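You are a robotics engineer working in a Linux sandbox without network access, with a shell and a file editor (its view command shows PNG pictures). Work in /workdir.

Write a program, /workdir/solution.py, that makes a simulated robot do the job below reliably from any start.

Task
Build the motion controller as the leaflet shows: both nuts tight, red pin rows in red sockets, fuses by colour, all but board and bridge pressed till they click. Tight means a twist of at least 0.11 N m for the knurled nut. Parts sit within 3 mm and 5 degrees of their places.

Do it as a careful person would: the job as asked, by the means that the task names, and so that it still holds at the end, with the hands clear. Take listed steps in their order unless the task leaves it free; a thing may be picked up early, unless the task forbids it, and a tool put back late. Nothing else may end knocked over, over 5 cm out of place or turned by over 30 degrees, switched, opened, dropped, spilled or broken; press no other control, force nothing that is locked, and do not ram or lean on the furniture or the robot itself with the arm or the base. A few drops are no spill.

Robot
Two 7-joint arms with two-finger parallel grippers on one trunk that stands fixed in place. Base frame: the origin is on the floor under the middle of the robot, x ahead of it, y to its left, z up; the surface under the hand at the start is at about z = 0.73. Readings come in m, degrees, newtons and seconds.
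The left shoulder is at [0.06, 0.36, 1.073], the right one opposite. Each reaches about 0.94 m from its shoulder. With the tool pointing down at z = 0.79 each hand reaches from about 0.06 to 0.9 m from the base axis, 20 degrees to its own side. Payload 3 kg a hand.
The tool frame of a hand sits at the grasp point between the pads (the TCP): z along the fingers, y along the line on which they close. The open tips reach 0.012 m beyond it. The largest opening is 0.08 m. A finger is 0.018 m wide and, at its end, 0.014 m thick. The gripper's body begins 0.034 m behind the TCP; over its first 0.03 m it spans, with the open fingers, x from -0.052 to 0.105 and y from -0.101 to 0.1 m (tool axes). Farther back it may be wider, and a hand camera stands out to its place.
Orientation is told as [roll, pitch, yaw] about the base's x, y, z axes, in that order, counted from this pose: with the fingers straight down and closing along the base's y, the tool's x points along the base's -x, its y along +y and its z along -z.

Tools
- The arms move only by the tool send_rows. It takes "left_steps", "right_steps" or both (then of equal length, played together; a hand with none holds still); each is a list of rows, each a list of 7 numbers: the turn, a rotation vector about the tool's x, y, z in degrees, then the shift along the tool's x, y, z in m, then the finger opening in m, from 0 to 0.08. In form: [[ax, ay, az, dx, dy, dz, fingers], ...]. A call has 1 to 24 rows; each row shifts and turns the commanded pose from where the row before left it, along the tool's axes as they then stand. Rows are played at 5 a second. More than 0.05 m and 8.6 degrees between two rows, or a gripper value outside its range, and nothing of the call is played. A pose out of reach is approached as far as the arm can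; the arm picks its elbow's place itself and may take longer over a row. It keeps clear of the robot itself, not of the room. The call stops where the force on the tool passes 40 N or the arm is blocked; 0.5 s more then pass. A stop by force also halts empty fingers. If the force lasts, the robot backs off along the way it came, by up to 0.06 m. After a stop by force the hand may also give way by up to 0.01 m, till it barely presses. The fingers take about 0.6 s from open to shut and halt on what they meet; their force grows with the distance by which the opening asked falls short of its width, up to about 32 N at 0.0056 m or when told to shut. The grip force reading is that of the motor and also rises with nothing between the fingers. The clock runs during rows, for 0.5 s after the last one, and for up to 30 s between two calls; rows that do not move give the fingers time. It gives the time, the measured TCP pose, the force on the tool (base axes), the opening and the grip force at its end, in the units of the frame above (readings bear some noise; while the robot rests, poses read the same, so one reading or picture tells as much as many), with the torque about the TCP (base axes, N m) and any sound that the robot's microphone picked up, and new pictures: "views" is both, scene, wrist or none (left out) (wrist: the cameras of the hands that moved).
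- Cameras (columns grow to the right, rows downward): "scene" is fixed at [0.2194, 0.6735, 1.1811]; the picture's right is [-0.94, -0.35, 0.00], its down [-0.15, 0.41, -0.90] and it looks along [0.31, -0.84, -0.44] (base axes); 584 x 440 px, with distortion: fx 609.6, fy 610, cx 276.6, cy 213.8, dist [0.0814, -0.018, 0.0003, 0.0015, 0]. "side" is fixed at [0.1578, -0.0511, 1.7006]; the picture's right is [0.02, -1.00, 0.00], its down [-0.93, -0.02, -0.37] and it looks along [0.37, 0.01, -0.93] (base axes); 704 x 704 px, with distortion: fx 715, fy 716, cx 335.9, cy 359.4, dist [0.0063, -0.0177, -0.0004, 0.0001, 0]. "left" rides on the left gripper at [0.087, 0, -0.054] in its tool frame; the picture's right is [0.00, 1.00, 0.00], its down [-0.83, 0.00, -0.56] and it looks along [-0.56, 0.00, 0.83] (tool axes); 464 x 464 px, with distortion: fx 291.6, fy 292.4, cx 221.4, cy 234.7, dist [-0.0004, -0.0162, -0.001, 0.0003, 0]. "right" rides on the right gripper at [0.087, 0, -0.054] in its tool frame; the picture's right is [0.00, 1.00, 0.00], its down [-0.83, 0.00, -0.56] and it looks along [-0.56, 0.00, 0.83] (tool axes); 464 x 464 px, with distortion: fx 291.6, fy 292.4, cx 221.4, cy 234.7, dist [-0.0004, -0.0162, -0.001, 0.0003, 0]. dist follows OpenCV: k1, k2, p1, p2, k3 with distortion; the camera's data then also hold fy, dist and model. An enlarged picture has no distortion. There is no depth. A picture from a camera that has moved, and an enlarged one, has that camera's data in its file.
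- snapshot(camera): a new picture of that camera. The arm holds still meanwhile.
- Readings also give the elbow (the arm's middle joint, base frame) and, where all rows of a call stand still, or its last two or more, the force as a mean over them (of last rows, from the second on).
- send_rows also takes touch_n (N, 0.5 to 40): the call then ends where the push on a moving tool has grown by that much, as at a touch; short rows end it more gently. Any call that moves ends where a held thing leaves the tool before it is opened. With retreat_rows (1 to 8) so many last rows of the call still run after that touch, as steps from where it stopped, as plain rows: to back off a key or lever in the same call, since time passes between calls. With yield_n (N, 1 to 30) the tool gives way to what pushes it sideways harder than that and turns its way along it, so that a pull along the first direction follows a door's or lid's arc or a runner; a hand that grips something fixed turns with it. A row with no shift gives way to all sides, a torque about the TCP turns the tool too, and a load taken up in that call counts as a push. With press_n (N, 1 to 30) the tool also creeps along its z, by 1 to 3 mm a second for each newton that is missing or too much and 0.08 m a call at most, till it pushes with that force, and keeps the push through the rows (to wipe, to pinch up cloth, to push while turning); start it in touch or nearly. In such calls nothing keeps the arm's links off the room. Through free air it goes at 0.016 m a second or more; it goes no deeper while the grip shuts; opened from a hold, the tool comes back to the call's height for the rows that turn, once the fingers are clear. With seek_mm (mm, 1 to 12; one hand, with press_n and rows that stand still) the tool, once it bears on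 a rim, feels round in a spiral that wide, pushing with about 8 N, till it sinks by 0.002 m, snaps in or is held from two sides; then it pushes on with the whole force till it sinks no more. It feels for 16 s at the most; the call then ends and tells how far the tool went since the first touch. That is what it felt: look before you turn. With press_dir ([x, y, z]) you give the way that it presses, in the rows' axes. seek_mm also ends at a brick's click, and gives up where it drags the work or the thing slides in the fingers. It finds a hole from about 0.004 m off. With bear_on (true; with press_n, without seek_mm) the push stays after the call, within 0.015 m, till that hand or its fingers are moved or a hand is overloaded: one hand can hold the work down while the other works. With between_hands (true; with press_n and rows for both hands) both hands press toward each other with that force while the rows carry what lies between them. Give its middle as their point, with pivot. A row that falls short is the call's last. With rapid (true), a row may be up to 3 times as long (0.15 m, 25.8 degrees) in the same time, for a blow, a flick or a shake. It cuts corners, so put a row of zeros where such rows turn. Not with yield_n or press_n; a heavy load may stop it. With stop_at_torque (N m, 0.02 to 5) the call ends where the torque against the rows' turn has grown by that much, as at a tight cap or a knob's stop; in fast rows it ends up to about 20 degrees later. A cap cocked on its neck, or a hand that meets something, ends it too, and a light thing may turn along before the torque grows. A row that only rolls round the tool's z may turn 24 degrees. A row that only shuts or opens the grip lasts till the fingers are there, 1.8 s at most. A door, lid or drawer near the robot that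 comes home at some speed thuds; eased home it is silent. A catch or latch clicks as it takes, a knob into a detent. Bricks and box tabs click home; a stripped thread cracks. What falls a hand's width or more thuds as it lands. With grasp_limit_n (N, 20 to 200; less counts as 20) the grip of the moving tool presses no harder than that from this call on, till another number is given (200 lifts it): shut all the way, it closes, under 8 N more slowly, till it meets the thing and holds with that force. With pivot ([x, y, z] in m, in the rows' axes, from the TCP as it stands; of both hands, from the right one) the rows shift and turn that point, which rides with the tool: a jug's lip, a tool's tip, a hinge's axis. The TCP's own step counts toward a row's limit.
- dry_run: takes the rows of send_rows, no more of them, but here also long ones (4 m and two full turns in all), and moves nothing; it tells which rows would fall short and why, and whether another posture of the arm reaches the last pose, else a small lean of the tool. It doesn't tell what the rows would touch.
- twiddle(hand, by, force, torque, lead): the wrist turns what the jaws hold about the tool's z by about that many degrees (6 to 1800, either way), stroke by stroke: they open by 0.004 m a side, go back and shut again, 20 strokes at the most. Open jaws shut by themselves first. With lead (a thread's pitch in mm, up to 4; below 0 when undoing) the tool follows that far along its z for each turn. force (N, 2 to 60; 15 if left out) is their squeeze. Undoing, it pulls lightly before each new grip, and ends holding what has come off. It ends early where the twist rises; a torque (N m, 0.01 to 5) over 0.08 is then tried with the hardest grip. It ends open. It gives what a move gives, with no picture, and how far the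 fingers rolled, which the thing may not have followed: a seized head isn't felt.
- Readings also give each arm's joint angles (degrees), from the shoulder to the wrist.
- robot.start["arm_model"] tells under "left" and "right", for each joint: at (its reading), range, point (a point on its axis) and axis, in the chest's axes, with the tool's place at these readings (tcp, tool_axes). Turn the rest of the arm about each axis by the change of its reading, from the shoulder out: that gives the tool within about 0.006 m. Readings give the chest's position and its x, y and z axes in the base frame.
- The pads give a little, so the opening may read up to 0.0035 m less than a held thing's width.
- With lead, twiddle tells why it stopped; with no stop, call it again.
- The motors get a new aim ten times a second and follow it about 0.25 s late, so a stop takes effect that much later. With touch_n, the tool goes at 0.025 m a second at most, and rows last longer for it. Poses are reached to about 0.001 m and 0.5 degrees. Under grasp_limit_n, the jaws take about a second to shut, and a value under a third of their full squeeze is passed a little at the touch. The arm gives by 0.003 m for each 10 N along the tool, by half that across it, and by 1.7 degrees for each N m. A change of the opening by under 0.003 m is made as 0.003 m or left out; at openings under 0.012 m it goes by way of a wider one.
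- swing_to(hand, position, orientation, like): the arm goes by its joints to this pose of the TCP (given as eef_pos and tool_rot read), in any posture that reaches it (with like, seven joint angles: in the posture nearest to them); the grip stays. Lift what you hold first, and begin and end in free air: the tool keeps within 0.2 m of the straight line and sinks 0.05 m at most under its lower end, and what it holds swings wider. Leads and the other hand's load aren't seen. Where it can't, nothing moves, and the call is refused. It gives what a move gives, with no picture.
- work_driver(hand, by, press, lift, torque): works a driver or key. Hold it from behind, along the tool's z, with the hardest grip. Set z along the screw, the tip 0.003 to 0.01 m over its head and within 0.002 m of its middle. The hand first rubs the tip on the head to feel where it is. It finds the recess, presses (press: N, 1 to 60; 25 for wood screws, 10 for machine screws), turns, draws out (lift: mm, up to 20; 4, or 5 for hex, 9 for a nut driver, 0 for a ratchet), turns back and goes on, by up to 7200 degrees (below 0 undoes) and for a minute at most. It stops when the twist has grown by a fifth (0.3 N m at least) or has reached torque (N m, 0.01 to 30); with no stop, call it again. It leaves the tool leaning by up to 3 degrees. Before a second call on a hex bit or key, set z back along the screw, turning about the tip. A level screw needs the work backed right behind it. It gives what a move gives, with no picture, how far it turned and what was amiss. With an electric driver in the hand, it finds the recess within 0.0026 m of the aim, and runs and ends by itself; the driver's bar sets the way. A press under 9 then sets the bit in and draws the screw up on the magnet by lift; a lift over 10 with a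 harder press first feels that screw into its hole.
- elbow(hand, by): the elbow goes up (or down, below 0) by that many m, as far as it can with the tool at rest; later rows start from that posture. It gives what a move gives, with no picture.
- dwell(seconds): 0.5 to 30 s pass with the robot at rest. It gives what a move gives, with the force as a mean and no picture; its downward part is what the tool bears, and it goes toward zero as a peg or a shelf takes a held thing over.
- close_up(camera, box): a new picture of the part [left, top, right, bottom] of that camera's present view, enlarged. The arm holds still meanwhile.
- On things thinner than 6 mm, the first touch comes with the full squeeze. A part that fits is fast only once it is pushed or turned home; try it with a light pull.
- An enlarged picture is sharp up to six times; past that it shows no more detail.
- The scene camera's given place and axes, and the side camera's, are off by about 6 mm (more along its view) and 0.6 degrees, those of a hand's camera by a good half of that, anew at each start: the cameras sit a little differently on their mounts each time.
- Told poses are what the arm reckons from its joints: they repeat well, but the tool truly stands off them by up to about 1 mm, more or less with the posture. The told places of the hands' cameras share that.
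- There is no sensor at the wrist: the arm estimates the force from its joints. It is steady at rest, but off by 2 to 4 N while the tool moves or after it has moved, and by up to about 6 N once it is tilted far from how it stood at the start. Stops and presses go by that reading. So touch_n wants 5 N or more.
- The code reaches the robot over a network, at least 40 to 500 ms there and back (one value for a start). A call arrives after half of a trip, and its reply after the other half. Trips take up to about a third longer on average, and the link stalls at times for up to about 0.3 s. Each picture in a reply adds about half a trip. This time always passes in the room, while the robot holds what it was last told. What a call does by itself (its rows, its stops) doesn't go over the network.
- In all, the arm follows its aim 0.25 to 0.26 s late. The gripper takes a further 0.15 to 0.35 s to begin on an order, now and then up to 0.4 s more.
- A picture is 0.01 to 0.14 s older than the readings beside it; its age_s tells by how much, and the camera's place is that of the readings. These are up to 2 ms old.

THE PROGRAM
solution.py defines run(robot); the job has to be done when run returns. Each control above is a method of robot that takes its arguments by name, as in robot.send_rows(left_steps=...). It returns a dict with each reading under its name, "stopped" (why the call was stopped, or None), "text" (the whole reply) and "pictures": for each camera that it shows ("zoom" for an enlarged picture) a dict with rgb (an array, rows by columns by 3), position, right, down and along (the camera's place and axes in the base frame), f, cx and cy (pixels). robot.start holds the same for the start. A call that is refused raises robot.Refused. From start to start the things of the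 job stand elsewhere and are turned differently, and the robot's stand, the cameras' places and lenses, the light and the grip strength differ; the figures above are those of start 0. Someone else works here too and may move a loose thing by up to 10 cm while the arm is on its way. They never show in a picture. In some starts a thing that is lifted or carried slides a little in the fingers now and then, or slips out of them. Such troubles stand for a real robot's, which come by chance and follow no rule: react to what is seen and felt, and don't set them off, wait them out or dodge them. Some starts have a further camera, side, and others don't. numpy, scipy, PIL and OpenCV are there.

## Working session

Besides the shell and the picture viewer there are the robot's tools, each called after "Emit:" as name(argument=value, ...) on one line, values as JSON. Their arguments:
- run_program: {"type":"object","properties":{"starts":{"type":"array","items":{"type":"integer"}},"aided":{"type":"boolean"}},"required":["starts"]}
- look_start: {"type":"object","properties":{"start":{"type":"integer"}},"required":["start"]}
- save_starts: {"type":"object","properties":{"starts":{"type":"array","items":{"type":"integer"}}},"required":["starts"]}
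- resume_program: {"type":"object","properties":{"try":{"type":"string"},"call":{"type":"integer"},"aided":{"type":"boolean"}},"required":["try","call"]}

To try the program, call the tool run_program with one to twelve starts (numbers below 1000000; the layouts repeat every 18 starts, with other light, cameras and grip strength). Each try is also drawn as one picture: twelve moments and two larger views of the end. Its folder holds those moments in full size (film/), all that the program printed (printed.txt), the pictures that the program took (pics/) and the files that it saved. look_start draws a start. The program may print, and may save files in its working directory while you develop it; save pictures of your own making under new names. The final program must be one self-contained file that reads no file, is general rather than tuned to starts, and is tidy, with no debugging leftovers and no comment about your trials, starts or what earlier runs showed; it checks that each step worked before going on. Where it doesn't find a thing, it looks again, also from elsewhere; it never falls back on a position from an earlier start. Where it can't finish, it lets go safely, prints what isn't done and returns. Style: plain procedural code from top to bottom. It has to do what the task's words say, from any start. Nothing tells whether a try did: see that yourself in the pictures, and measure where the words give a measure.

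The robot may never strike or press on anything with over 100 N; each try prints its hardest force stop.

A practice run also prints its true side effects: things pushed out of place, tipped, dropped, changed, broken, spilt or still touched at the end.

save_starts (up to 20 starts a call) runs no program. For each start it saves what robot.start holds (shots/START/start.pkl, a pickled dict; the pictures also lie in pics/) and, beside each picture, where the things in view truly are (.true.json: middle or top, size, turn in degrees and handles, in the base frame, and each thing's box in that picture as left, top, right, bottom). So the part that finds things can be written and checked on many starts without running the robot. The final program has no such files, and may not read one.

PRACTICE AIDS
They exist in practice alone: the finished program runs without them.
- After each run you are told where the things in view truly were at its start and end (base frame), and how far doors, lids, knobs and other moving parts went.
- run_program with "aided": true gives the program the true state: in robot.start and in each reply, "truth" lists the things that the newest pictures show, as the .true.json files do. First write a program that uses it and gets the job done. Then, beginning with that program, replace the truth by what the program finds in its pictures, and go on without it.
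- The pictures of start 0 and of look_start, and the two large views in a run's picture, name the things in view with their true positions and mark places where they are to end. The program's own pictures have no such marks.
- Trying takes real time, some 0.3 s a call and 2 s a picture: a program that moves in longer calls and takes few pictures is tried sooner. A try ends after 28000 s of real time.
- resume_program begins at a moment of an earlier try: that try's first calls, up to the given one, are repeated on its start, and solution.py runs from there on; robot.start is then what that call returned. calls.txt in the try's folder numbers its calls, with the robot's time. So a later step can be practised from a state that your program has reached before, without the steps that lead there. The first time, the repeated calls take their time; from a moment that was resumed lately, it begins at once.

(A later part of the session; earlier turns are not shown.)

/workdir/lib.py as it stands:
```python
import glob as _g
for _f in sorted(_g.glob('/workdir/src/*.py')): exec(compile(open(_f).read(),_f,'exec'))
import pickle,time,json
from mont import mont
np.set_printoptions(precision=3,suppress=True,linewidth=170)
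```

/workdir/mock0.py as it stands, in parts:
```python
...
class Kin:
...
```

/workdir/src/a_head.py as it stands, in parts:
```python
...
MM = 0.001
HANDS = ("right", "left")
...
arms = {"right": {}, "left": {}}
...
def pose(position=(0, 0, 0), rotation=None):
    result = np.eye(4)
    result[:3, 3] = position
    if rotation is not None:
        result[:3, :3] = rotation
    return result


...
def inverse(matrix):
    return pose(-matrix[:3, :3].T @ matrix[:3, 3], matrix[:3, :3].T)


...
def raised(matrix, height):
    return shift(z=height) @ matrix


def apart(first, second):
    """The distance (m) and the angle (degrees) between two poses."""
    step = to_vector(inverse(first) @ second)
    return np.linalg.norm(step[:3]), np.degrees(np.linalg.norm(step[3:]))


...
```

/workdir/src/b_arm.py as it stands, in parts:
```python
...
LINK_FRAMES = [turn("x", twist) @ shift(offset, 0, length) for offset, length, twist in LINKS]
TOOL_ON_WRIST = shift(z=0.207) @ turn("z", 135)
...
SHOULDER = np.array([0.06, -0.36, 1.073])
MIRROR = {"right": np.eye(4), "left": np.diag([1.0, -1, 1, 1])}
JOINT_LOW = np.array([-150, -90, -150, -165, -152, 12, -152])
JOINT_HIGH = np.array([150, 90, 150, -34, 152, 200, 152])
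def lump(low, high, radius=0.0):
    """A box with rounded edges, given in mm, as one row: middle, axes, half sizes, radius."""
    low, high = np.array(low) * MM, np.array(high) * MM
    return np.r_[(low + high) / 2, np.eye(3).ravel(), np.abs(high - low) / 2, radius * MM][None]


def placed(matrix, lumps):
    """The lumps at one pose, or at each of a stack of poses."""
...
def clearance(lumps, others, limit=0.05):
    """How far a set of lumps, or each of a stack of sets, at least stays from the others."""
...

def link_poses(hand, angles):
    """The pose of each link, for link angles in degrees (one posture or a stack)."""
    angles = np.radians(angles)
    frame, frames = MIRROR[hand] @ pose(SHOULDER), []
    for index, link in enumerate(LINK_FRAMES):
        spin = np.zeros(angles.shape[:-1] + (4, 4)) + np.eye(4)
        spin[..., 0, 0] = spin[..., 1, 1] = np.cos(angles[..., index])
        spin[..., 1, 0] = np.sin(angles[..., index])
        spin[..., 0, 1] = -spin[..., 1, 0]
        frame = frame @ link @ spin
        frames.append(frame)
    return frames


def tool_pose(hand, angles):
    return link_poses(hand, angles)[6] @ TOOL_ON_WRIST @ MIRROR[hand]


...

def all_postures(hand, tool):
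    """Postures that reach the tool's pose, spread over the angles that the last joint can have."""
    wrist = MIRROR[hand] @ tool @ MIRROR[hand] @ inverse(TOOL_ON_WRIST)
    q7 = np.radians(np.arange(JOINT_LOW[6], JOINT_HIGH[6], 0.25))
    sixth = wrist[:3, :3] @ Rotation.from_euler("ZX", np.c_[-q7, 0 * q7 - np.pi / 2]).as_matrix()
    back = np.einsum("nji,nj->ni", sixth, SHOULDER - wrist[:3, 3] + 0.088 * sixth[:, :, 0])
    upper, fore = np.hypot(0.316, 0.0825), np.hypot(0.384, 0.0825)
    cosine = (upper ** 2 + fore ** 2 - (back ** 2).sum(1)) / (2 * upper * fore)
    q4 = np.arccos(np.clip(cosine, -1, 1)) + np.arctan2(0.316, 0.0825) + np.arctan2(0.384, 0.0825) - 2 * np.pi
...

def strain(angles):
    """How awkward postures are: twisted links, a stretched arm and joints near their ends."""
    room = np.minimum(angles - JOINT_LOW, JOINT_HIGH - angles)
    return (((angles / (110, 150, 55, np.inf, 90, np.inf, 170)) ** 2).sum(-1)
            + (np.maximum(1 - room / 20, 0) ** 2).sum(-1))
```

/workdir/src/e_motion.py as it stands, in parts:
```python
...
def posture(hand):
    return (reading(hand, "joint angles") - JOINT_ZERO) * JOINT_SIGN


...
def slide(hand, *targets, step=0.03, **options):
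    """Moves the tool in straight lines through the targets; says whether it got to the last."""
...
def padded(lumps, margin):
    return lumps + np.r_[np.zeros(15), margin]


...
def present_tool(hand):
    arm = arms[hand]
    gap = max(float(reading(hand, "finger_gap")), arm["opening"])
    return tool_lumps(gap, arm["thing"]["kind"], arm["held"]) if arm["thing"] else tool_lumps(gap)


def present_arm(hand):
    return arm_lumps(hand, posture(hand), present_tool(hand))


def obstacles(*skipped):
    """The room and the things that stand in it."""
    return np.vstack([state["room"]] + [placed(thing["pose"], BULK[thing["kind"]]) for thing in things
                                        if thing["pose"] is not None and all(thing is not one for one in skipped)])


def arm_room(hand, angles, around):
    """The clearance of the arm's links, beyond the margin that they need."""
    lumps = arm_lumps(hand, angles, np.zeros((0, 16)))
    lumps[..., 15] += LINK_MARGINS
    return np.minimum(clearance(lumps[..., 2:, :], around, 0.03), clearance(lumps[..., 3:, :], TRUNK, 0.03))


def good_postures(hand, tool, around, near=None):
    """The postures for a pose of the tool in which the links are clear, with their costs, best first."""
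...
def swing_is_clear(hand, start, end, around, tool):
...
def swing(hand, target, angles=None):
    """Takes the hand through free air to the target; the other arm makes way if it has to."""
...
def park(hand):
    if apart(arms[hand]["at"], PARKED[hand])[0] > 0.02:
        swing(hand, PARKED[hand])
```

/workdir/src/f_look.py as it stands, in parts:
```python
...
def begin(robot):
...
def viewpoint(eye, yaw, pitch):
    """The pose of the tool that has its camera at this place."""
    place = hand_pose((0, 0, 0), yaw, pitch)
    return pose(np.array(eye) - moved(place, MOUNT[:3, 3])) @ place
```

```bash
cd /workdir && cat src/e_motion.py src/f_look.py mock0.py x2.py t1.py
```

```text
# ---------------------------------------------------------------------------------------------
# Moving the arms
# ---------------------------------------------------------------------------------------------

WIDEST = 0.08
LINK_MARGINS = np.array([15] * 9 + [5] * 2) * MM
TRUNK = np.vstack([lump((-300, -600, 0), (175, 600, 745)), lump((-300, -220, 0), (130, 220, 1350))])
PARKED = {"right": hand_pose((0.42, -0.37, 1.05)), "left": hand_pose((0.42, 0.40, 1.05))}


def reading(hand, name):
    return np.array(state["reply"][f"{hand}_{name}"])


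def told_pose(hand):
    rotation = Rotation.from_euler("xyz", reading(hand, "tool_rot"), degrees=True).as_matrix()
    return pose(reading(hand, "eef_pos"), rotation) @ FINGERS_DOWN


def posture(hand):
    return (reading(hand, "joint angles") - JOINT_ZERO) * JOINT_SIGN


def settle(hand, reply, target=None):
    """Takes in a reply; says whether the hand has come to its target."""
    state["reply"] = reply
    arm = arms[hand]
    arm["at"] = told_pose(hand) @ arm["bias"]
    if target is None or reply["stopped"]:
        return False
    distance, angle = apart(arm["at"], target)
    if distance > 3 * MM or angle > 1.5:
        return False
    arm["at"] = target
    return True


def rows_between(start, target, opening, step):
    distance, angle = apart(start, target)
    count = int(max(1, np.ceil(distance / step), np.ceil(angle / min(8.0, step * 400))))
    way = to_vector(inverse(start) @ target) / count
    return [[*np.degrees(way[3:]), *Rotation.from_rotvec(-row * way[3:]).apply(way[:3]), opening]
            for row in range(count)]


def slide(hand, *targets, step=0.03, **options):
    """Moves the tool in straight lines through the targets; says whether it got to the last."""
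    arm = arms[hand]
    rows = []
    for start, target in zip((arm["at"], *targets), targets):
        rows += rows_between(start, target, arm["opening"], step)
    for first in range(0, len(rows), 24):
        reply = state["robot"].send_rows(**{hand + "_steps": np.array(rows[first:first + 24]).tolist()}, **options)
        if reply["stopped"]:
            break
    return settle(hand, reply, targets[-1])


def set_fingers(hand, opening, **options):
    """Opens or shuts the fingers; gives the gap that they have come to."""
    arm = arms[hand]
    arm["opening"] = float(np.clip(opening, 0, WIDEST))
    row = [0.0] * 6 + [arm["opening"]]
    settle(hand, state["robot"].send_rows(**{hand + "_steps": [row]}, **options), arm["at"])
    return float(reading(hand, "finger_gap"))


def padded(lumps, margin):
    return lumps + np.r_[np.zeros(15), margin]


def tool_lumps(opening, kind=None, held=None):
    """The hand, and the part that it holds, each with the margin that it needs."""
    lumps = [finger_lumps(opening), padded(PALM, 3 * MM)]
    return np.vstack(lumps + ([] if kind is None else [placed(held, BULK[kind])]))


def present_tool(hand):
    arm = arms[hand]
    gap = max(float(reading(hand, "finger_gap")), arm["opening"])
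    return tool_lumps(gap, arm["thing"]["kind"], arm["held"]) if arm["thing"] else tool_lumps(gap)


def present_arm(hand):
    return arm_lumps(hand, posture(hand), present_tool(hand))


def obstacles(*skipped):
    """The room and the things that stand in it."""
    return np.vstack([state["room"]] + [placed(thing["pose"], BULK[thing["kind"]]) for thing in things
                                        if thing["pose"] is not None and all(thing is not one for one in skipped)])


def arm_room(hand, angles, around):
    """The clearance of the arm's links, beyond the margin that they need."""
    lumps = arm_lumps(hand, angles, np.zeros((0, 16)))
    lumps[..., 15] += LINK_MARGINS
    return np.minimum(clearance(lumps[..., 2:, :], around, 0.03), clearance(lumps[..., 3:, :], TRUNK, 0.03))


def good_postures(hand, tool, around, near=None):
    """The postures for a pose of the tool in which the links are clear, with their costs, best first."""
    found = all_postures(hand, tool)
    cost = strain(found) + (0 if near is None else (((found - near) / 150) ** 2).sum(1))
    order = np.argsort(cost)
    order = np.r_[order[:10], order[10::1 + len(order) // 60]]
    if not len(order):
        return found, cost
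    room = arm_room(hand, found[order], around)
    cost = cost[order] + np.maximum(1 - room / 0.03, 0)
    keep = np.argsort(cost)
    keep = keep[room[keep] > 0]
    return found[order][keep], cost[keep]


def follow(hand, angles, tool):
    """The posture to which the arm comes when its tool goes a short way; None if it can't."""
    found = all_postures(hand, tool)
    change = np.abs(found - angles).max(1) if len(found) else [np.inf]
    return found[np.argmin(((found - angles) ** 2).sum(1))] if np.min(change) < 45 else None


def swing_is_clear(hand, start, end, around, tool):
    sweep = np.abs(end - start).max()
    share = np.linspace(0, 1, int(sweep / 2) + 4)
    path = start + share[:, None] * (end - start)
    places = tool_pose(hand, path)
    points = places[:, :3, 3]
    if (points[:, 2].min() < min(points[0, 2], points[-1, 2]) - 0.04
            or np.linalg.norm(points - points[0] - share[:, None] * (points[-1] - points[0]), axis=1).max() > 0.17):
        return False
    room = clearance(placed(places, tool), around, 0.03)
    allowed = np.minimum(room[0] + share * sweep * 0.2 * MM, room[-1] + (1 - share) * sweep * 0.2 * MM) - MM
    if (room < np.minimum(allowed, 0.012)).any():
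        return False
    room = arm_room(hand, path, around)
    return room.min() >= min(room[0] - MM, room[-1] - MM, 0)


def is_clear(hand, angles, around, tool, margin=0.0):
    return (arm_room(hand, angles, around) > min(margin, 0)
            and clearance(placed(tool_pose(hand, angles), tool), around, 0.03) > margin)


def find_path(hand, end, around):
    """Postures through which the arm can swing to the last one."""
    start, tool = posture(hand), present_tool(hand)
    if swing_is_clear(hand, start, end, around, tool):
        return [end]
    first, last = tool_pose(hand, start), tool_pose(hand, end)
    stops = [follow(hand, angles, raised(place, height) @ shift(z=-back))
             for angles, place in ((start, first), (end, last)) for height, back in ((0.05, 0), (0.1, 0.03), (0, 0.08))]
    for share in (0.5, 0.25, 0.75):
        between = start + share * (end - start)
        for offset in ((0, 0, 0.07), (-0.06, 0, 0.14), (-0.12, 0, 0.2), (0, 0.1, 0.1), (0, -0.1, 0.1)):
            stops.append(follow(hand, between, pose(offset) @ tool_pose(hand, between)))
    stops += [np.r_[angles[:6], roll] for angles in good_postures(hand, PARKED[hand], around)[0][:1]
              for roll in (start[6], (start[6] + end[6]) / 2, end[6])]
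    stops = [stop for stop in stops if stop is not None and is_clear(hand, stop, around, tool, 0.012)]
    leaving = [stop for stop in stops if swing_is_clear(hand, start, stop, around, tool)]
    coming = [stop for stop in stops if swing_is_clear(hand, stop, end, around, tool)]
    paths = [[one, end] if one is two else [one, two, end] for one in leaving for two in coming]
    for path in sorted(paths, key=lambda path: np.abs(np.diff([start] + path, axis=0)).max(1).sum() + 40 * len(path)):
        if len(path) == 2 or swing_is_clear(hand, path[0], path[1], around, tool):
            return path
    return None


def swing(hand, target, angles=None):
    """Takes the hand through free air to the target; the other arm makes way if it has to."""
    other = OTHER[hand]
    fixed = obstacles()
    if angles is None:
        choice = good_postures(hand, target, fixed, posture(hand))[0]
        if not len(choice):
            raise Trouble(f"the {hand} arm can't reach its place")
        angles = choice[0]
    around = np.vstack([fixed, padded(present_arm(other), 5 * MM)])
    clear = is_clear(hand, angles, around, present_tool(hand), -3 * MM)
    path = find_path(hand, angles, around) if clear else None
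    if path is None and apart(arms[other]["at"], PARKED[other])[0] > 0.02 and target is not PARKED[hand]:
        park(other)
        return swing(hand, target, angles)
    if path is None:
        raise Trouble(f"the {hand} arm has no free way")
    for stop in path:
        place = target if stop is angles else tool_pose(hand, stop)
        orientation = Rotation.from_matrix((place @ FINGERS_DOWN)[:3, :3]).as_euler("xyz", degrees=True)
        try:
            reply = state["robot"].swing_to(hand=hand, position=place[:3, 3].tolist(), orientation=orientation.tolist(),
                                            like=(stop * JOINT_SIGN + JOINT_ZERO).tolist())
        except state["robot"].Refused as refusal:
            raise Trouble(f"a swing of the {hand} arm was refused: {refusal}")
        if not settle(hand, reply, place) and (reply["stopped"] or apart(arms[hand]["at"], place)[0] > 0.01):
            raise Trouble(f"the {hand} arm was stopped on its way: {reply['stopped']}")


def park(hand):
    if apart(arms[hand]["at"], PARKED[hand])[0] > 0.02:
        swing(hand, PARKED[hand])


# ---------------------------------------------------------------------------------------------
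# The hand cameras
# ---------------------------------------------------------------------------------------------

MOUNT = pose((0.087, 0, -0.054), np.c_[(0, 1, 0), unit(np.array([-0.8269, 0, -0.5623])),
                                       unit(np.array([-0.5623, 0, 0.8269]))])


def camera_pose(shot):
    left, _, right = np.linalg.svd(np.c_[shot["right"], shot["down"], shot["along"]])
    return pose(shot["position"], left @ right)


def whole_view(hand, tool=None):
    """What the hand's camera covers, without a picture."""
    arm = arms[hand]
    return dict(arm["lens"], pose=(arm["at"] if tool is None else tool) @ arm["mount"])


def take_picture(hand, box):
    arm = arms[hand]
    shot = state["robot"].close_up(camera=hand, box=[int(side) for side in box])["pictures"]["zoom"]
    arm["at"] = camera_pose(shot) @ inverse(MOUNT)
    arm["bias"] = inverse(told_pose(hand)) @ arm["at"]
    return develop(shot, arm["at"] @ arm["mount"], arm["gains"])


def look_at(hand, points, margin=0.005):
    """An enlarged picture that holds the points, as far as the camera sees them."""
    view = whole_view(hand)
    full = view["size"]
    depth = np.maximum(moved(inverse(view["pose"]), points)[:, 2:], 0.03)
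    pixels = np.clip(project(view, points), 0, full)
    low = np.maximum(pixels - margin * view["f"] / depth, 0).min(0)
    high = np.minimum(pixels + margin * view["f"] / depth, full).max(0)
    size = int(np.clip((high - low).max(), full / 6, full))
    corner = np.clip((low + high - size) / 2, 0, full - size).astype(int)
    return take_picture(hand, (*corner, *(corner + size)))


def outline(kind, place):
    model = MODELS[kind]
    return moved(place, np.where(SIGNS < 0, model["low"].min(0), model["high"].max(0)))


def fingers_seen(hand):
    return finger_pair(float(reading(hand, "finger_gap"))), arms[hand]["at"]


def calibrate(hand):
    """Finds how the camera really sits on the hand, from where it sees the open fingers."""
    arm = arms[hand]
    fingers = fingers_seen(hand)[0]
    picture = dict(take_picture(hand, (0, 0, arm["lens"]["size"], arm["lens"]["size"])), pose=MOUNT)
    way = unit(MOUNT[:3, 3])
    guesses = best_matches(picture, fingers, [pose(way * depth * MM) for depth in range(-9, 10, 3)], 0.009,
                           normal=way, detail=200)
    slack = (6, 6, 6, 0.3, 0.3, 0.3)
    place, share = max((fit_pose([picture], fingers, guess, slack, windows=(8, 6, 4, 3, 2, 1.5))
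                        for _, _, guess in guesses), key=lambda fit: fit[1])
    if share < 0.45:
        return False
    arm["mount"] = inverse(place) @ MOUNT
    pads = [moved(arm["at"], np.where(SIGNS < 0, fingers["low"][piece], fingers["high"][piece])) for piece in (0, 3)]
    pictures = [dict(look_at(hand, pad, 0.008), pose=MOUNT) for pad in pads]
    place, share = fit_pose(pictures, fingers, place, slack, windows=(5, 4, 3, 2, 1.5))
    arm["mount"] = inverse(place) @ MOUNT
    return True


def begin(robot):
    state.update(robot=robot, reply=robot.start, table=0.73, room=lump((0, -2000, 0), (2000, 2000, 730)))
    things.clear()
    for hand, arm in arms.items():
        shot = robot.start["pictures"][hand]
        arm.update(at=told_pose(hand), bias=np.eye(4), opening=WIDEST, thing=None, held=None, mount=MOUNT,
                   gains=wood_gains(shot["rgb"]),
                   lens=dict(f=shot["f"], centre=np.array([shot["cx"], shot["cy"]]), size=len(shot["rgb"])))


def viewpoint(eye, yaw, pitch):
    """The pose of the tool that has its camera at this place."""
    place = hand_pose((0, 0, 0), yaw, pitch)
    return pose(np.array(eye) - moved(place, MOUNT[:3, 3])) @ place


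from lib import *
class Refused(Exception): pass
class Kin:
    Refused=Refused
    def __init__(s,n):
        s.start=pickle.load(open(f'/workdir/shots/{n}/start.pkl','rb')); s.t=0; s.calls=0
        s.q={h:(np.array(s.start[h+'_joint angles'])-JOINT_ZERO)*JOINT_SIGN for h in HANDS}
        s.T={h:tool_pose(h,s.q[h]) for h in HANDS}; s.gap={h:0.08 for h in HANDS}
    def reply(s,stopped=None,text=''):
        r=dict(stopped=stopped,time_s=s.t,text=text,pictures={}); s.calls+=1
        for h in HANDS:
            T=s.T[h]; r[h+'_eef_pos']=list(T[:3,3]); r[h+'_tool_rot']=list(Rotation.from_matrix((T@FINGERS_DOWN)[:3,:3]).as_euler('xyz',degrees=True))
            r[h+'_joint angles']=list(s.q[h]*JOINT_SIGN+JOINT_ZERO); r[h+'_finger_gap']=s.gap[h]; r[h+'_force']=[0,0,0]; r[h+'_grasp_force']=0
        return r
    def put(s,h,T,like):
        P=all_postures(h,T)
        if not len(P): return False
        s.q[h]=P[((P-like)**2).sum(1).argmin()]; s.T[h]=T; return True
    def swing_to(s,hand,position,orientation,like):
        T=pose(position,Rotation.from_euler('xyz',orientation,degrees=True).as_matrix())@FINGERS_DOWN; q=s.q[hand]
        if not s.put(hand,T,(np.array(like)-JOINT_ZERO)*JOINT_SIGN): raise Refused('out of reach')
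        s.t+=0.9+np.abs(q-s.q[hand]).max()/44
        return s.reply()
    def send_rows(s,left_steps=None,right_steps=None,**k):
        for h,rows in (('left',left_steps),('right',right_steps)):
            for r in rows or []:
                assert np.linalg.norm(r[:3])<=8.6 and np.linalg.norm(r[3:6])<=0.05
                s.put(h,s.T[h]@from_vector(np.r_[r[3:6],np.radians(r[:3])]),s.q[h]); s.gap[h]=r[6]; s.t+=0.2
        s.t+=0.5
        return s.reply()
    def close_up(s,camera,box):
        C=s.T[camera]@MOUNT; z=464/(box[2]-box[0]); o=s.start['pictures'][camera]
        return dict(pictures=dict(zoom=dict(rgb=cv2.resize(o['rgb'][box[1]:box[3],box[0]:box[2]],(464,464)),position=C[:3,3],right=C[:3,0],down=C[:3,1],along=C[:3,2],f=291.6*z,cx=(221.9-box[0])*z-.5,cy=(235.2-box[1])*z-.5)))
import pickle,time
def run(robot):
    np.set_printoptions(precision=2,suppress=True,linewidth=170)
    begin(robot); log=[]; t0=time.time()
    real=robot.close_up
    class R:
        def __getattr__(s,n): return getattr(robot,n)
        def close_up(s,**k):
            r=real(**k); z=dict(r['pictures']['zoom']); z['rgb']=cv2.imencode('.png',z['rgb'])[1]; log.append(dict(z,hand=k['camera'],box=k['box'],reply={a:b for a,b in state['reply'].items() if a not in('pictures','arm_model')})); return r
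    state['robot']=R()
    for h in HANDS:
        if arms[h]['at'][2,3]<1.03: slide(h,raised(arms[h]['at'],1.04-arms[h]['at'][2,3]))
    park('left')
    for h,ys in (('right',(-0.36,-0.10)),('left',(0.18,))):
        rows=[(0.39,20),(0.55,0)]
        for y in ys:
            for x,pitch in rows:
                swing(h,viewpoint((x,y,1.13),0,pitch))
                if arms[h]['mount'] is MOUNT: print(h,calibrate(h),to_vector(arms[h]['mount']@inverse(MOUNT))*1000)
                if pitch==0: take_picture(h,(0,0,464,464))
                take_picture(h,(0,0,270,270)); take_picture(h,(194,0,464,270))
            rows=rows[::-1]
        park(h)
    pickle.dump(dict(log=log,mount={h:arms[h]['mount'] for h in HANDS},gains={h:arms[h]['gains'] for h in HANDS}),open('survey.pkl','wb'))
    print('real',time.time()-t0)
from mock0 import *
exec(open('x2.py').read())
calibrate=lambda h: True
import io,contextlib
for n in range(18):
    r=Kin(n)
    with contextlib.redirect_stdout(io.StringIO()): run(r)
    print(n,round(r.t),r.calls,end=' | ')
```

```bash
cd /workdir && cat lib.py build.py && cat > t2.py <<'EOF'
from mock0 import *
np.set_printoptions(precision=3,suppress=True,linewidth=170)
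r=Kin(0); begin(r)
for h in HANDS:
    if arms[h]['at'][2,3]<1.03: slide(h,raised(arms[h]['at'],1.04-arms[h]['at'][2,3]))
park('left')
for y in (-0.36,-0.10):
  for x,p in ((0.39,20),(0.55,0)):
    T=viewpoint((x,y,1.13),0,p); print(T[:3,3])
    fixed=obstacles()
    q,c=good_postures('right',T,fixed,posture('right')); print(len(q),q[:1],c[:1], posture('right'))
    around=np.vstack([fixed,padded(present_arm('left'),5*MM)])
    print(arm_room('right',q[0],around), clearance(placed(tool_pose('right',q[0]),present_tool('right')),around,0.03))
    s=posture('right'); e=q[0]
    share=np.linspace(0,1,12); path=s+share[:,None]*(e-s)
    print(arm_room('right',path,around)); print(clearance(placed(tool_pose('right',path),present_tool('right')),around,0.03))
    print(swing_is_clear('right',s,e,around,present_tool('right')))
EOF
python3 t2.py; python3 t1.py 2>&1 | tail -12
```

```text
import glob as _g
for _f in sorted(_g.glob('/workdir/src/*.py')): exec(compile(open(_f).read(),_f,'exec'))
import pickle,time,json
from mont import mont
np.set_printoptions(precision=3,suppress=True,linewidth=170)
import glob,sys
def source(extra=None,upto='z'):
    s=''.join(open(f).read() for f in sorted(glob.glob('/workdir/src/*.py')) if f.split('/')[-1][0]<=upto)
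    if extra: s+='\n'+open(extra).read()
    return s.rstrip()+'\n'
if __name__=='__main__':
    open('/workdir/solution.py','w').write(''.join([source()]+['\n\n'+open(f).read() for f in sys.argv[1:]]))
[ 0.453 -0.36   1.05 ]
34 [[   2.852  -13.039   -2.715 -133.76    -0.513  100.734   45.5  ]] [0.627] [ -65.426   -0.696   65.092 -123.72     0.752  123.424   44.25 ]
0.027043853750287408 0.03
[0.017 0.012 0.008 0.005 0.003 0.003 0.004 0.006 0.009 0.014 0.02  0.027]
[0.03 0.03 0.03 0.03 0.03 0.03 0.03 0.03 0.03 0.03 0.03 0.03]
True
[ 0.637 -0.36   1.076]
43 [[ -14.422    4.962   14.841 -111.768   -1.419  116.558   46.   ]] [0.424] [ -65.426   -0.696   65.092 -123.72     0.752  123.424   44.25 ]
0.02936304390026219 0.03
[0.017 0.019 0.021 0.024 0.025 0.027 0.028 0.029 0.03  0.03  0.03  0.029]
[0.03 0.03 0.03 0.03 0.03 0.03 0.03 0.03 0.03 0.03 0.03 0.03]
True
[ 0.453 -0.1    1.05 ]
26 [[ -61.608   20.697   96.988 -121.456   -8.363  102.432   86.75 ]] [3.881] [ -65.426   -0.696   65.092 -123.72     0.752  123.424   44.25 ]
0.03 0.03
[0.017 0.022 0.027 0.03  0.03  0.03  0.03  0.03  0.03  0.03  0.03  0.03 ]
[0.03 0.03 0.03 0.03 0.03 0.03 0.03 0.03 0.03 0.03 0.03 0.03]
True
[ 0.637 -0.1    1.076]
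28 [[-11.477  18.52   40.566 -98.302 -12.879 112.066  77.5  ]] [1.128] [ -65.426   -0.696   65.092 -123.72     0.752  123.424   44.25 ]
0.02803529086632442 0.03
[0.017 0.021 0.025 0.029 0.03  0.03  0.03  0.03  0.03  0.03  0.03  0.028]
[0.03 0.03 0.03 0.03 0.03 0.03 0.03 0.03 0.03 0.03 0.03 0.03]
True
Traceback (most recent call last):
  File "/workdir/t1.py", line 7, in <module>
    with contextlib.redirect_stdout(io.StringIO()): run(r)
                                                    ~~~^^^
  File "<string>", line 18, in run
  File "/workdir/src/e_motion.py", line 185, in swing
    raise Trouble(f"the {hand} arm has no free way")
lib.Trouble: the right arm has no free way
```

```bash
cd /workdir && cat > t2.py <<'EOF'
from mock0 import *
np.set_printoptions(precision=3,suppress=True,linewidth=170)
r=Kin(0); begin(r)
for h in HANDS:
    if arms[h]['at'][2,3]<1.03: slide(h,raised(arms[h]['at'],1.04-arms[h]['at'][2,3]))
park('left')
h='right'
for x,y,p in ((0.39,-0.36,20),(0.55,-0.36,0),(0.55,-.1,0),(0.39,-.1,20)):
    T=viewpoint((x,y,1.13),0,p); print(T[:3,3])
    fixed=obstacles()
    q,c=good_postures('right',T,fixed,posture('right')); print(len(q),q[:3],c[:3], posture('right'))
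    around=np.vstack([fixed,padded(present_arm('left'),5*MM)])
    s=posture('right'); e=q[0]
    share=np.linspace(0,1,12); path=s+share[:,None]*(e-s)
    print(arm_room('right',path,around)); print(clearance(placed(tool_pose('right',path),present_tool('right')),around,0.03))
    print(swing_is_clear('right',s,e,around,present_tool('right')))
    print(tool_pose('right',path)[:,:3,3].T)
    swing(h,T)
EOF
python3 t2.py 2>&1 | tail -42
```

```text
[0.03 0.03 0.03 0.03 0.03 0.03 0.03 0.03 0.03 0.03 0.03 0.03]
True
[[ 0.595  0.582  0.569  0.557  0.544  0.531  0.518  0.505  0.493  0.48   0.466  0.453]
 [-0.362 -0.362 -0.363 -0.363 -0.364 -0.364 -0.364 -0.364 -0.363 -0.363 -0.361 -0.36 ]
 [ 1.04   1.035  1.033  1.033  1.034  1.036  1.038  1.041  1.044  1.046  1.048  1.05 ]]
[ 0.637 -0.36   1.076]
47 [[ -14.422    4.962   14.841 -111.768   -1.419  116.558   46.   ]
 [  -7.332    4.842    7.541 -111.771   -0.71   116.569   45.5  ]
 [   0.       4.801    0.    -111.771    0.     116.572   45.   ]] [0.26  0.266 0.325] [   2.852  -13.039   -2.715 -133.76    -0.513  100.734   45.5  ]
[0.027 0.025 0.023 0.021 0.02  0.019 0.018 0.018 0.019 0.022 0.025 0.029]
[0.03 0.03 0.03 0.03 0.03 0.03 0.03 0.03 0.03 0.03 0.03 0.03]
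True
[[ 0.453  0.47   0.488  0.505  0.522  0.538  0.555  0.572  0.588  0.605  0.621  0.637]
 [-0.36  -0.361 -0.361 -0.361 -0.361 -0.361 -0.361 -0.36  -0.36  -0.36  -0.36  -0.36 ]
 [ 1.05   1.052  1.054  1.057  1.059  1.061  1.064  1.066  1.068  1.071  1.073  1.076]]
[ 0.637 -0.1    1.076]
27 [[-14.483  19.431  44.193 -98.232 -14.462 111.784  78.5  ]
 [ -0.608  16.264  27.893 -98.463  -8.166 112.713  74.5  ]
 [-18.47   20.925  49.135 -98.113 -16.851 111.294  80.   ]] [1.03  1.177 1.238] [ -14.422    4.962   14.841 -111.768   -1.419  116.558   46.   ]
[0.029 0.029 0.028 0.028 0.028 0.029 0.029 0.03  0.03  0.03  0.03  0.03 ]
[0.03 0.03 0.03 0.03 0.03 0.03 0.03 0.03 0.03 0.03 0.03 0.03]
True
[[ 0.637  0.642  0.645  0.648  0.65   0.65   0.65   0.649  0.647  0.645  0.641  0.637]
 [-0.36  -0.336 -0.313 -0.289 -0.265 -0.24  -0.216 -0.193 -0.169 -0.146 -0.123 -0.1  ]
 [ 1.076  1.073  1.071  1.069  1.068  1.067  1.066  1.067  1.068  1.07   1.072  1.076]]
[ 0.453 -0.1    1.05 ]
26 [[  87.248   -2.782  -56.987 -121.471    7.897  102.5     72.75 ]
 [ -62.637   18.078   97.262 -121.524   -6.039  102.733   84.75 ]
 [ -59.11    28.701   96.907 -121.121  -15.343  100.926   92.75 ]] [3.716 3.98  4.01 ] [-14.483  19.431  44.193 -98.232 -14.462 111.784  78.5  ]
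[ 0.03   0.016 -0.001 -0.017 -0.03  -0.038 -0.038 -0.033 -0.025 -0.016 -0.006  0.005]
[0.03 0.03 0.03 0.03 0.03 0.03 0.03 0.03 0.03 0.03 0.03 0.03]
False
[[ 0.637  0.618  0.6    0.583  0.567  0.551  0.535  0.519  0.503  0.487  0.47   0.453]
 [-0.1   -0.094 -0.091 -0.09  -0.091 -0.092 -0.093 -0.095 -0.097 -0.098 -0.099 -0.1  ]
 [ 1.076  1.058  1.047  1.042  1.041  1.044  1.048  1.052  1.056  1.057  1.055  1.05 ]]
Traceback (most recent call last):
  File "/workdir/t2.py", line 18, in <module>
    swing(h,T)
    ~~~~~^^^^^
  File "/workdir/src/e_motion.py", line 185, in swing
    raise Trouble(f"the {hand} arm has no free way")
lib.Trouble: the right arm has no free way
```

```bash
cd /workdir && ls runs/ runs/006* runs/006*/* | head -60; ls v | tail -30
```

```text
runs/006_start0/calls.txt
runs/006_start0/film.png
runs/006_start0/printed.txt
runs/006_start0/solution.py

runs/:
002_start0
003_start0
004_start0
005_start0
006_start0
007_start1
007_start2
007_start3

runs/006_start0:
calls.txt
film
film.png
pics
printed.txt
solution.py

runs/006_start0/film:
00_0s.png
01_7s.png
02_24s.png
03_30s.png
04_41s.png
05_46s.png
06_57s.png
07_63s.png
08_76s.png
09_81s.png
10_91s.png
11_95s.png

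runs/006_start0/pics:
000_left.json
000_left.png
000_right.json
000_right.png
000_scene.json
000_scene.png
000_side.json
000_side.png
018_scene.json
018_scene.png
028_scene.json
028_scene.png
037_scene.json
037_scene.png
046_scene.json
046_scene.png
056_scene.json
056_scene.png
a.jpg
b.jpg
c.jpg
sides0.jpg
sides1.jpg
sides2.jpg
```

View /workdir/runs/006_start0/film.png

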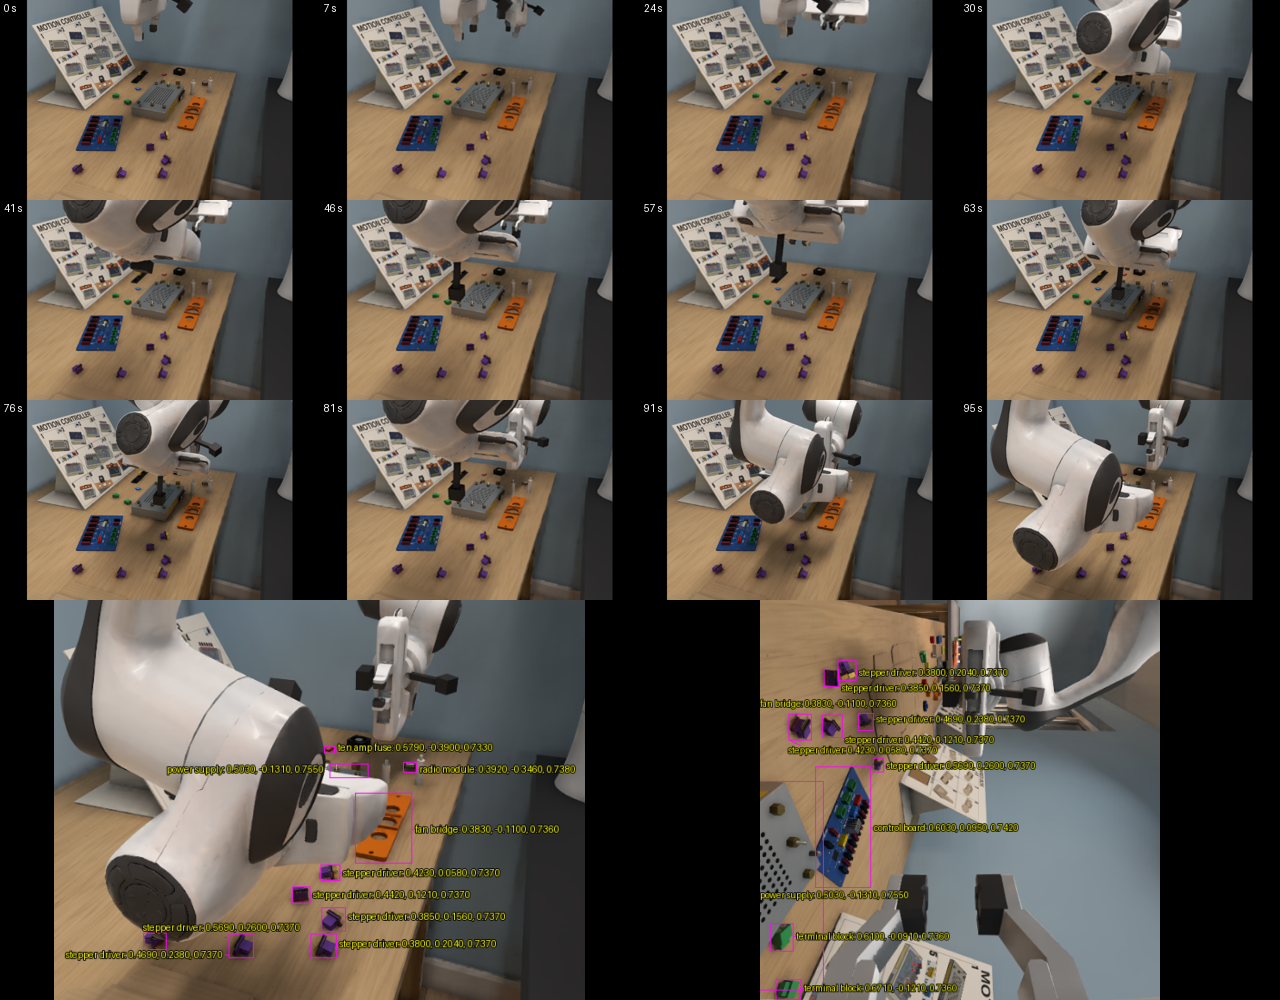

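```bash
cd /workdir && python3 - <<'EOF'
import re
s=open('src/b_arm.py').read()
a=s.index('def link_poses'); b=s.index('def tool_pose')
s=s[:a]+'''def spins(radians):
    """A stack of turns about z."""
    result = np.zeros(np.shape(radians) + (4, 4)) + np.eye(4)
    result[..., 0, 0] = result[..., 1, 1] = np.cos(radians)
    result[..., 1, 0] = np.sin(radians)
    result[..., 0, 1] = -result[..., 1, 0]
    return result


def link_poses(hand, angles):
    """The pose of each link, for link angles in degrees (one posture or a stack)."""
    frame, frames = MIRROR[hand] @ pose(SHOULDER), []
    for index, link in enumerate(LINK_FRAMES):
        frame = frame @ link @ spins(np.radians(angles[..., index]))
        frames.append(frame)
    return frames


'''+s[b:]
a=s.index('def all_postures'); b=s.index('def strain')
s=s[:a]+'''def solve_links(wrist, q7):
    """For each angle of the last joint, the four postures of the right arm that give the wrist's pose."""
    sixth = wrist @ spins(-q7) @ inverse(LINK_FRAMES[6])
    back = np.einsum("nji,nj->ni", sixth[:, :3, :3], SHOULDER - sixth[:, :3, 3])
    upper, fore = np.hypot(0.316, 0.0825), np.hypot(0.384, 0.0825)
    found = []
    with np.errstate(invalid="ignore"):
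        q4 = np.arccos((upper ** 2 + fore ** 2 - (back ** 2).sum(1)) / (2 * upper * fore))
        q4 += np.arctan2(0.316, 0.0825) + np.arctan2(0.384, 0.0825) - 2 * np.pi
        across = 0.0825 - 0.0825 * np.cos(q4) - 0.316 * np.sin(q4)
        lean = np.arcsin((0.0825 * np.sin(q4) - 0.316 * np.cos(q4) - 0.384) / np.hypot(back[:, 0], back[:, 1]))
        for angle in (lean, np.pi - lean):
            q6 = angle - np.arctan2(back[:, 1], back[:, 0])
            q5 = np.arctan2(0, across) - np.arctan2(-back[:, 2], np.cos(q6) * back[:, 0] - np.sin(q6) * back[:, 1])
            third = sixth
            for q, link in ((q6, 5), (q5, 4), (q4, 3)):
                third = third @ spins(-q) @ inverse(LINK_FRAMES[link])
            q2 = np.arccos(np.clip(third[:, 2, 2], -1, 1))
            q1, q3 = np.arctan2(third[:, 1, 2], third[:, 0, 2]), np.arctan2(third[:, 2, 1], -third[:, 2, 0])
            found += [(q1, q2, q3, q4, q5, q6, q7), (q1 + np.pi, -q2, q3 + np.pi, q4, q5, q6, q7)]
        return (np.degrees(found).transpose(0, 2, 1) - JOINT_LOW) % 360 + JOINT_LOW


def all_postures(hand, tool):
    """Postures that reach the tool's pose, a few degrees apart."""
    wrist = MIRROR[hand] @ tool @ MIRROR[hand] @ inverse(TOOL_ON_WRIST)
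    q7 = np.radians(np.linspace(JOINT_LOW[6], JOINT_HIGH[6], 150))
    found = solve_links(wrist, q7)
    for _ in range(2):
        allowed = (found <= JOINT_HIGH).all(2)
        if not allowed.any():
            break
        jump = np.nan_to_num(np.abs((np.diff(found, axis=1) + 180) % 360 - 180).max(2), nan=12)
        length = np.r_[0, np.cumsum((jump * (allowed[:, 1:] | allowed[:, :-1])).max(0) + 0.01)]
        q7 = np.interp(np.arange(0, length[-1], 4.0), length, q7)
        found = solve_links(wrist, q7)
    return found[(found <= JOINT_HIGH).all(2)]


'''+s[b:]
open('src/b_arm.py','w').write(s)
s=open('src/e_motion.py').read()
s=s.replace("lump((-300, -220, 0), (130, 220, 1350))","lump((-300, -120, 0), (100, 120, 1200))")
open('src/e_motion.py','w').write(s)
EOF
cat > t3.py <<'EOF'
from lib import *
rng=np.random.default_rng(0); errs=[]; t=time.time(); n=[]
for i in range(300):
    h=HANDS[i%2]; q=rng.uniform(JOINT_LOW+5,JOINT_HIGH-5)
    if i%3==0: q[1]=rng.normal()*3
    T=tool_pose(h,q); P=all_postures(h,T); n.append(len(P))
    errs.append(np.abs(P-q).max(1).min() if len(P) else 999)
    if len(P): assert np.abs(tool_pose(h,P)-T).max()<1e-6
print(np.percentile(errs,[50,90,97,100]),np.mean(n),(time.time()-t)/300)
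EOF
python3 t3.py; python3 t1.py 2>&1 | tail -12
```

```text
[ 1.008  1.912  4.894 69.214] 124.89 0.0014052406946818035
0 16 11 | 1 15 10 | 2 16 11 | 3 15 10 | 4 16 11 | 5 15 10 | 6 15 10 | 7 14 9 | 8 15 10 | 9 14 9 | 10 14 9 | 11 16 10 | 12 15 10 | 13 14 9 | 14 15 10 | 15 14 9 | 16 16 11 | 17 15 9 | 
```

```bash
cd /workdir && python3 build.py x2.py && tail -3 solution.py
```

```text
        park(h)
    pickle.dump(dict(log=log,mount={h:arms[h]['mount'] for h in HANDS},gains={h:arms[h]['gains'] for h in HANDS}),open('survey.pkl','wb'))
    print('real',time.time()-t0)
```

Emit:
run_program(starts=[0,1,2,3])

```text
start 0: the program ran to its end; ended at 24 s after 32 calls; force stops 0; side effects: none; picture: runs/008_start0/film.png
truly, at the start (base frame, m): power supply middle [0.503, -0.131, 0.755], turned -90.0 degrees; control board middle [0.603, 0.095, 0.742], turned -70.0 degrees; fan bridge middle [0.383, -0.11, 0.736], turned 91.0 degrees; stepper driver middle [0.442, 0.121, 0.737], turned -56.0 degrees; stepper driver middle [0.569, 0.26, 0.737], turned -10.0 degrees; stepper driver middle [0.469, 0.238, 0.737], turned -176.0 degrees; stepper driver middle [0.38, 0.204, 0.737], turned -178.0 degrees; stepper driver middle [0.423, 0.058, 0.737], turned 23.0 degrees; stepper driver middle [0.385, 0.156, 0.737], turned 66.0 degrees; radio module middle [0.392, -0.346, 0.738], turned 6.0 degrees; ten amp fuse middle [0.579, -0.39, 0.733], turned -101.0 degrees; fifteen amp fuse middle [0.621, -0.211, 0.733], turned 50.0 degrees; twenty amp fuse middle [0.665, -0.327, 0.745], turned -89.0 degrees; terminal block middle [0.488, -0.268, 0.736], turned 58.0 degrees; terminal block middle [0.671, -0.121, 0.736], turned 108.0 degrees; terminal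 block middle [0.61, -0.091, 0.736], turned -112.0 degrees
truly, at the end (base frame, m): power supply middle [0.503, -0.131, 0.755], turned -90.0 degrees; control board middle [0.603, 0.095, 0.742], turned -70.0 degrees; fan bridge middle [0.383, -0.11, 0.736], turned 91.0 degrees; stepper driver middle [0.442, 0.121, 0.737], turned -56.0 degrees; stepper driver middle [0.569, 0.26, 0.737], turned -10.0 degrees; stepper driver middle [0.469, 0.238, 0.737], turned -176.0 degrees; stepper driver middle [0.38, 0.204, 0.737], turned -178.0 degrees; stepper driver middle [0.423, 0.058, 0.737], turned 23.0 degrees; stepper driver middle [0.385, 0.156, 0.737], turned 66.0 degrees; radio module middle [0.392, -0.346, 0.738], turned 6.0 degrees; ten amp fuse middle [0.579, -0.39, 0.733], turned -101.0 degrees; fifteen amp fuse middle [0.621, -0.211, 0.733], turned 50.0 degrees; twenty amp fuse middle [0.665, -0.327, 0.745], turned -89.0 degrees; terminal block middle [0.488, -0.268, 0.736], turned 58.0 degrees; terminal block middle [0.671, -0.121, 0.736], turned 108.0 degrees; terminal block middle [0.61, -0.091, 0.736], turned -112.0 degrees
right True [ 2.42 -0.3  -3.89 -0.42 -4.53  5.18]
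left True [ 0.98  2.86 -1.04  3.72 -1.09 -0.29]
real 21.092244386672974

start 1: the program ran to its end; ended at 24 s after 31 calls; force stops 0; side effects: none; picture: runs/008_start1/film.png
truly, at the start (base frame, m): power supply middle [0.506, -0.197, 0.755], turned -87.0 degrees; control board middle [0.545, 0.055, 0.742], turned -90.0 degrees; fan bridge middle [0.367, -0.059, 0.736], turned 95.0 degrees; stepper driver middle [0.463, 0.199, 0.737], turned -124.0 degrees; stepper driver middle [0.332, 0.173, 0.737], turned 102.0 degrees; stepper driver middle [0.41, 0.079, 0.737], turned 179.0 degrees; stepper driver middle [0.454, 0.003, 0.737], turned 157.0 degrees; stepper driver middle [0.637, -0.018, 0.737], turned -2.0 degrees; stepper driver middle [0.643, -0.239, 0.737], turned 170.0 degrees; radio module middle [0.326, -0.438, 0.738], turned 65.0 degrees; ten amp fuse middle [0.641, -0.438, 0.733], turned 113.0 degrees; fifteen amp fuse middle [0.604, -0.174, 0.733], turned -179.0 degrees; twenty amp fuse middle [0.588, -0.427, 0.737], turned 6.0 degrees; terminal block middle [0.605, -0.097, 0.736], turned -17.0 degrees; terminal block middle [0.49, -0.396, 0.736], turned -133.0 degrees; terminal block middle [0.369, -0.293, 0.736], turned 124.0 degrees
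truly, at the end (base frame, m): power supply middle [0.506, -0.197, 0.755], turned -87.0 degrees; control board middle [0.545, 0.055, 0.742], turned -90.0 degrees; fan bridge middle [0.367, -0.059, 0.736], turned 95.0 degrees; stepper driver middle [0.463, 0.199, 0.737], turned -124.0 degrees; stepper driver middle [0.332, 0.173, 0.737], turned 102.0 degrees; stepper driver middle [0.41, 0.079, 0.737], turned 179.0 degrees; stepper driver middle [0.454, 0.003, 0.737], turned 157.0 degrees; stepper driver middle [0.637, -0.018, 0.737], turned -2.0 degrees; stepper driver middle [0.643, -0.239, 0.737], turned 170.0 degrees; radio module middle [0.326, -0.438, 0.738], turned 65.0 degrees; ten amp fuse middle [0.641, -0.438, 0.733], turned 113.0 degrees; fifteen amp fuse middle [0.604, -0.174, 0.733], turned -179.0 degrees; twenty amp fuse middle [0.588, -0.427, 0.737], turned 6.0 degrees; terminal block middle [0.605, -0.097, 0.736], turned -17.0 degrees; terminal block middle [0.49, -0.396, 0.736], turned -133.0 degrees; terminal block middle [0.369, -0.293, 0.736], turned 124.0 degrees
right True [ 2.9   3.27  2.99  0.16 -4.57  3.04]
left True [ 1.17  2.55  3.26 -2.4  -0.37  1.13]
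real 21.52467131614685

start 2: the program ran to its end; ended at 32 s after 32 calls; force stops 0; side effects: none; picture: runs/008_start2/film.png
truly, at the start (base frame, m): power supply middle [0.521, -0.086, 0.755], turned -179.0 degrees; control board middle [0.588, 0.11, 0.742], turned 80.0 degrees; fan bridge middle [0.366, -0.169, 0.736], turned -92.0 degrees; stepper driver middle [0.382, 0.178, 0.737], turned -35.0 degrees; stepper driver middle [0.377, 0.083, 0.737], turned -102.0 degrees; stepper driver middle [0.459, 0.125, 0.737], turned 115.0 degrees; stepper driver middle [0.427, 0.052, 0.737], turned 175.0 degrees; stepper driver middle [0.342, -0.031, 0.737], turned -41.0 degrees; stepper driver middle [0.37, 0.238, 0.737], turned -39.0 degrees; radio module middle [0.511, -0.483, 0.738], turned -34.0 degrees; ten amp fuse middle [0.552, -0.457, 0.733], turned 136.0 degrees; fifteen amp fuse middle [0.549, -0.3, 0.733], turned -86.0 degrees; twenty amp fuse middle [0.655, -0.322, 0.733], turned -11.0 degrees; terminal block middle [0.649, -0.237, 0.736], turned 92.0 degrees; terminal block middle [0.448, -0.471, 0.736], turned -34.0 degrees; terminal block middle [0.466, -0.368, 0.736], turned -9.0 degrees
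truly, at the end (base frame, m): power supply middle [0.521, -0.086, 0.755], turned -179.0 degrees; control board middle [0.588, 0.11, 0.742], turned 80.0 degrees; fan bridge middle [0.366, -0.169, 0.736], turned -92.0 degrees; stepper driver middle [0.382, 0.178, 0.737], turned -35.0 degrees; stepper driver middle [0.377, 0.083, 0.737], turned -102.0 degrees; stepper driver middle [0.459, 0.125, 0.737], turned 115.0 degrees; stepper driver middle [0.427, 0.052, 0.737], turned 175.0 degrees; stepper driver middle [0.342, -0.031, 0.737], turned -41.0 degrees; stepper driver middle [0.37, 0.238, 0.737], turned -39.0 degrees; radio module middle [0.511, -0.483, 0.738], turned -34.0 degrees; ten amp fuse middle [0.552, -0.457, 0.733], turned 136.0 degrees; fifteen amp fuse middle [0.549, -0.3, 0.733], turned -86.0 degrees; twenty amp fuse middle [0.655, -0.322, 0.733], turned -11.0 degrees; terminal block middle [0.649, -0.237, 0.736], turned 92.0 degrees; terminal block middle [0.448, -0.471, 0.736], turned -34.0 degrees; terminal block middle [0.466, -0.368, 0.736], turned -9.0 degrees
right True [ 0.16 -1.49  0.67  4.17 -0.61 -2.47]
left True [-0.01  4.21  1.17 -0.2   0.86 -0.78]
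real 29.800803899765015

start 3: the program ran to its end; ended at 26 s after 31 calls; force stops 0; side effects: none; picture: runs/008_start3/film.png
truly, at the start (base frame, m): power supply middle [0.561, -0.141, 0.755], turned -17.0 degrees; control board middle [0.615, 0.079, 0.742], turned -103.0 degrees; fan bridge middle [0.377, -0.118, 0.736], turned -87.0 degrees; stepper driver middle [0.449, 0.059, 0.737], turned 119.0 degrees; stepper driver middle [0.447, 0.276, 0.737], turned -82.0 degrees; stepper driver middle [0.384, 0.217, 0.737], turned -97.0 degrees; stepper driver middle [0.487, 0.14, 0.737], turned -149.0 degrees; stepper driver middle [0.501, 0.247, 0.737], turned -74.0 degrees; stepper driver middle [0.45, 0.186, 0.737], turned -44.0 degrees; radio module middle [0.354, -0.342, 0.738], turned 84.0 degrees; ten amp fuse middle [0.681, -0.449, 0.733], turned 62.0 degrees; fifteen amp fuse middle [0.573, -0.317, 0.733], turned -100.0 degrees; twenty amp fuse middle [0.709, -0.363, 0.733], turned -25.0 degrees; terminal block middle [0.78, -0.423, 0.736], turned -70.0 degrees; terminal block middle [0.519, -0.339, 0.736], turned -51.0 degrees; terminal block middle [0.392, -0.259, 0.736], turned -138.0 degrees
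truly, at the end (base frame, m): power supply middle [0.561, -0.141, 0.755], turned -17.0 degrees; control board middle [0.615, 0.079, 0.742], turned -103.0 degrees; fan bridge middle [0.377, -0.118, 0.736], turned -87.0 degrees; stepper driver middle [0.449, 0.059, 0.737], turned 119.0 degrees; stepper driver middle [0.447, 0.276, 0.737], turned -82.0 degrees; stepper driver middle [0.384, 0.217, 0.737], turned -97.0 degrees; stepper driver middle [0.487, 0.14, 0.737], turned -149.0 degrees; stepper driver middle [0.501, 0.247, 0.737], turned -74.0 degrees; stepper driver middle [0.45, 0.186, 0.737], turned -44.0 degrees; radio module middle [0.354, -0.342, 0.738], turned 84.0 degrees; ten amp fuse middle [0.681, -0.449, 0.733], turned 62.0 degrees; fifteen amp fuse middle [0.573, -0.317, 0.733], turned -100.0 degrees; twenty amp fuse middle [0.709, -0.363, 0.733], turned -25.0 degrees; terminal block middle [0.78, -0.423, 0.736], turned -70.0 degrees; terminal block middle [0.519, -0.339, 0.736], turned -51.0 degrees; terminal block middle [0.392, -0.259, 0.736], turned -138.0 degrees
right True [ 2.34  0.52 -5.12 -5.25 -2.84  4.54]
left True [-3.37  0.1  -1.89 -0.04 -7.49 -1.52]
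real 22.109362602233887
```

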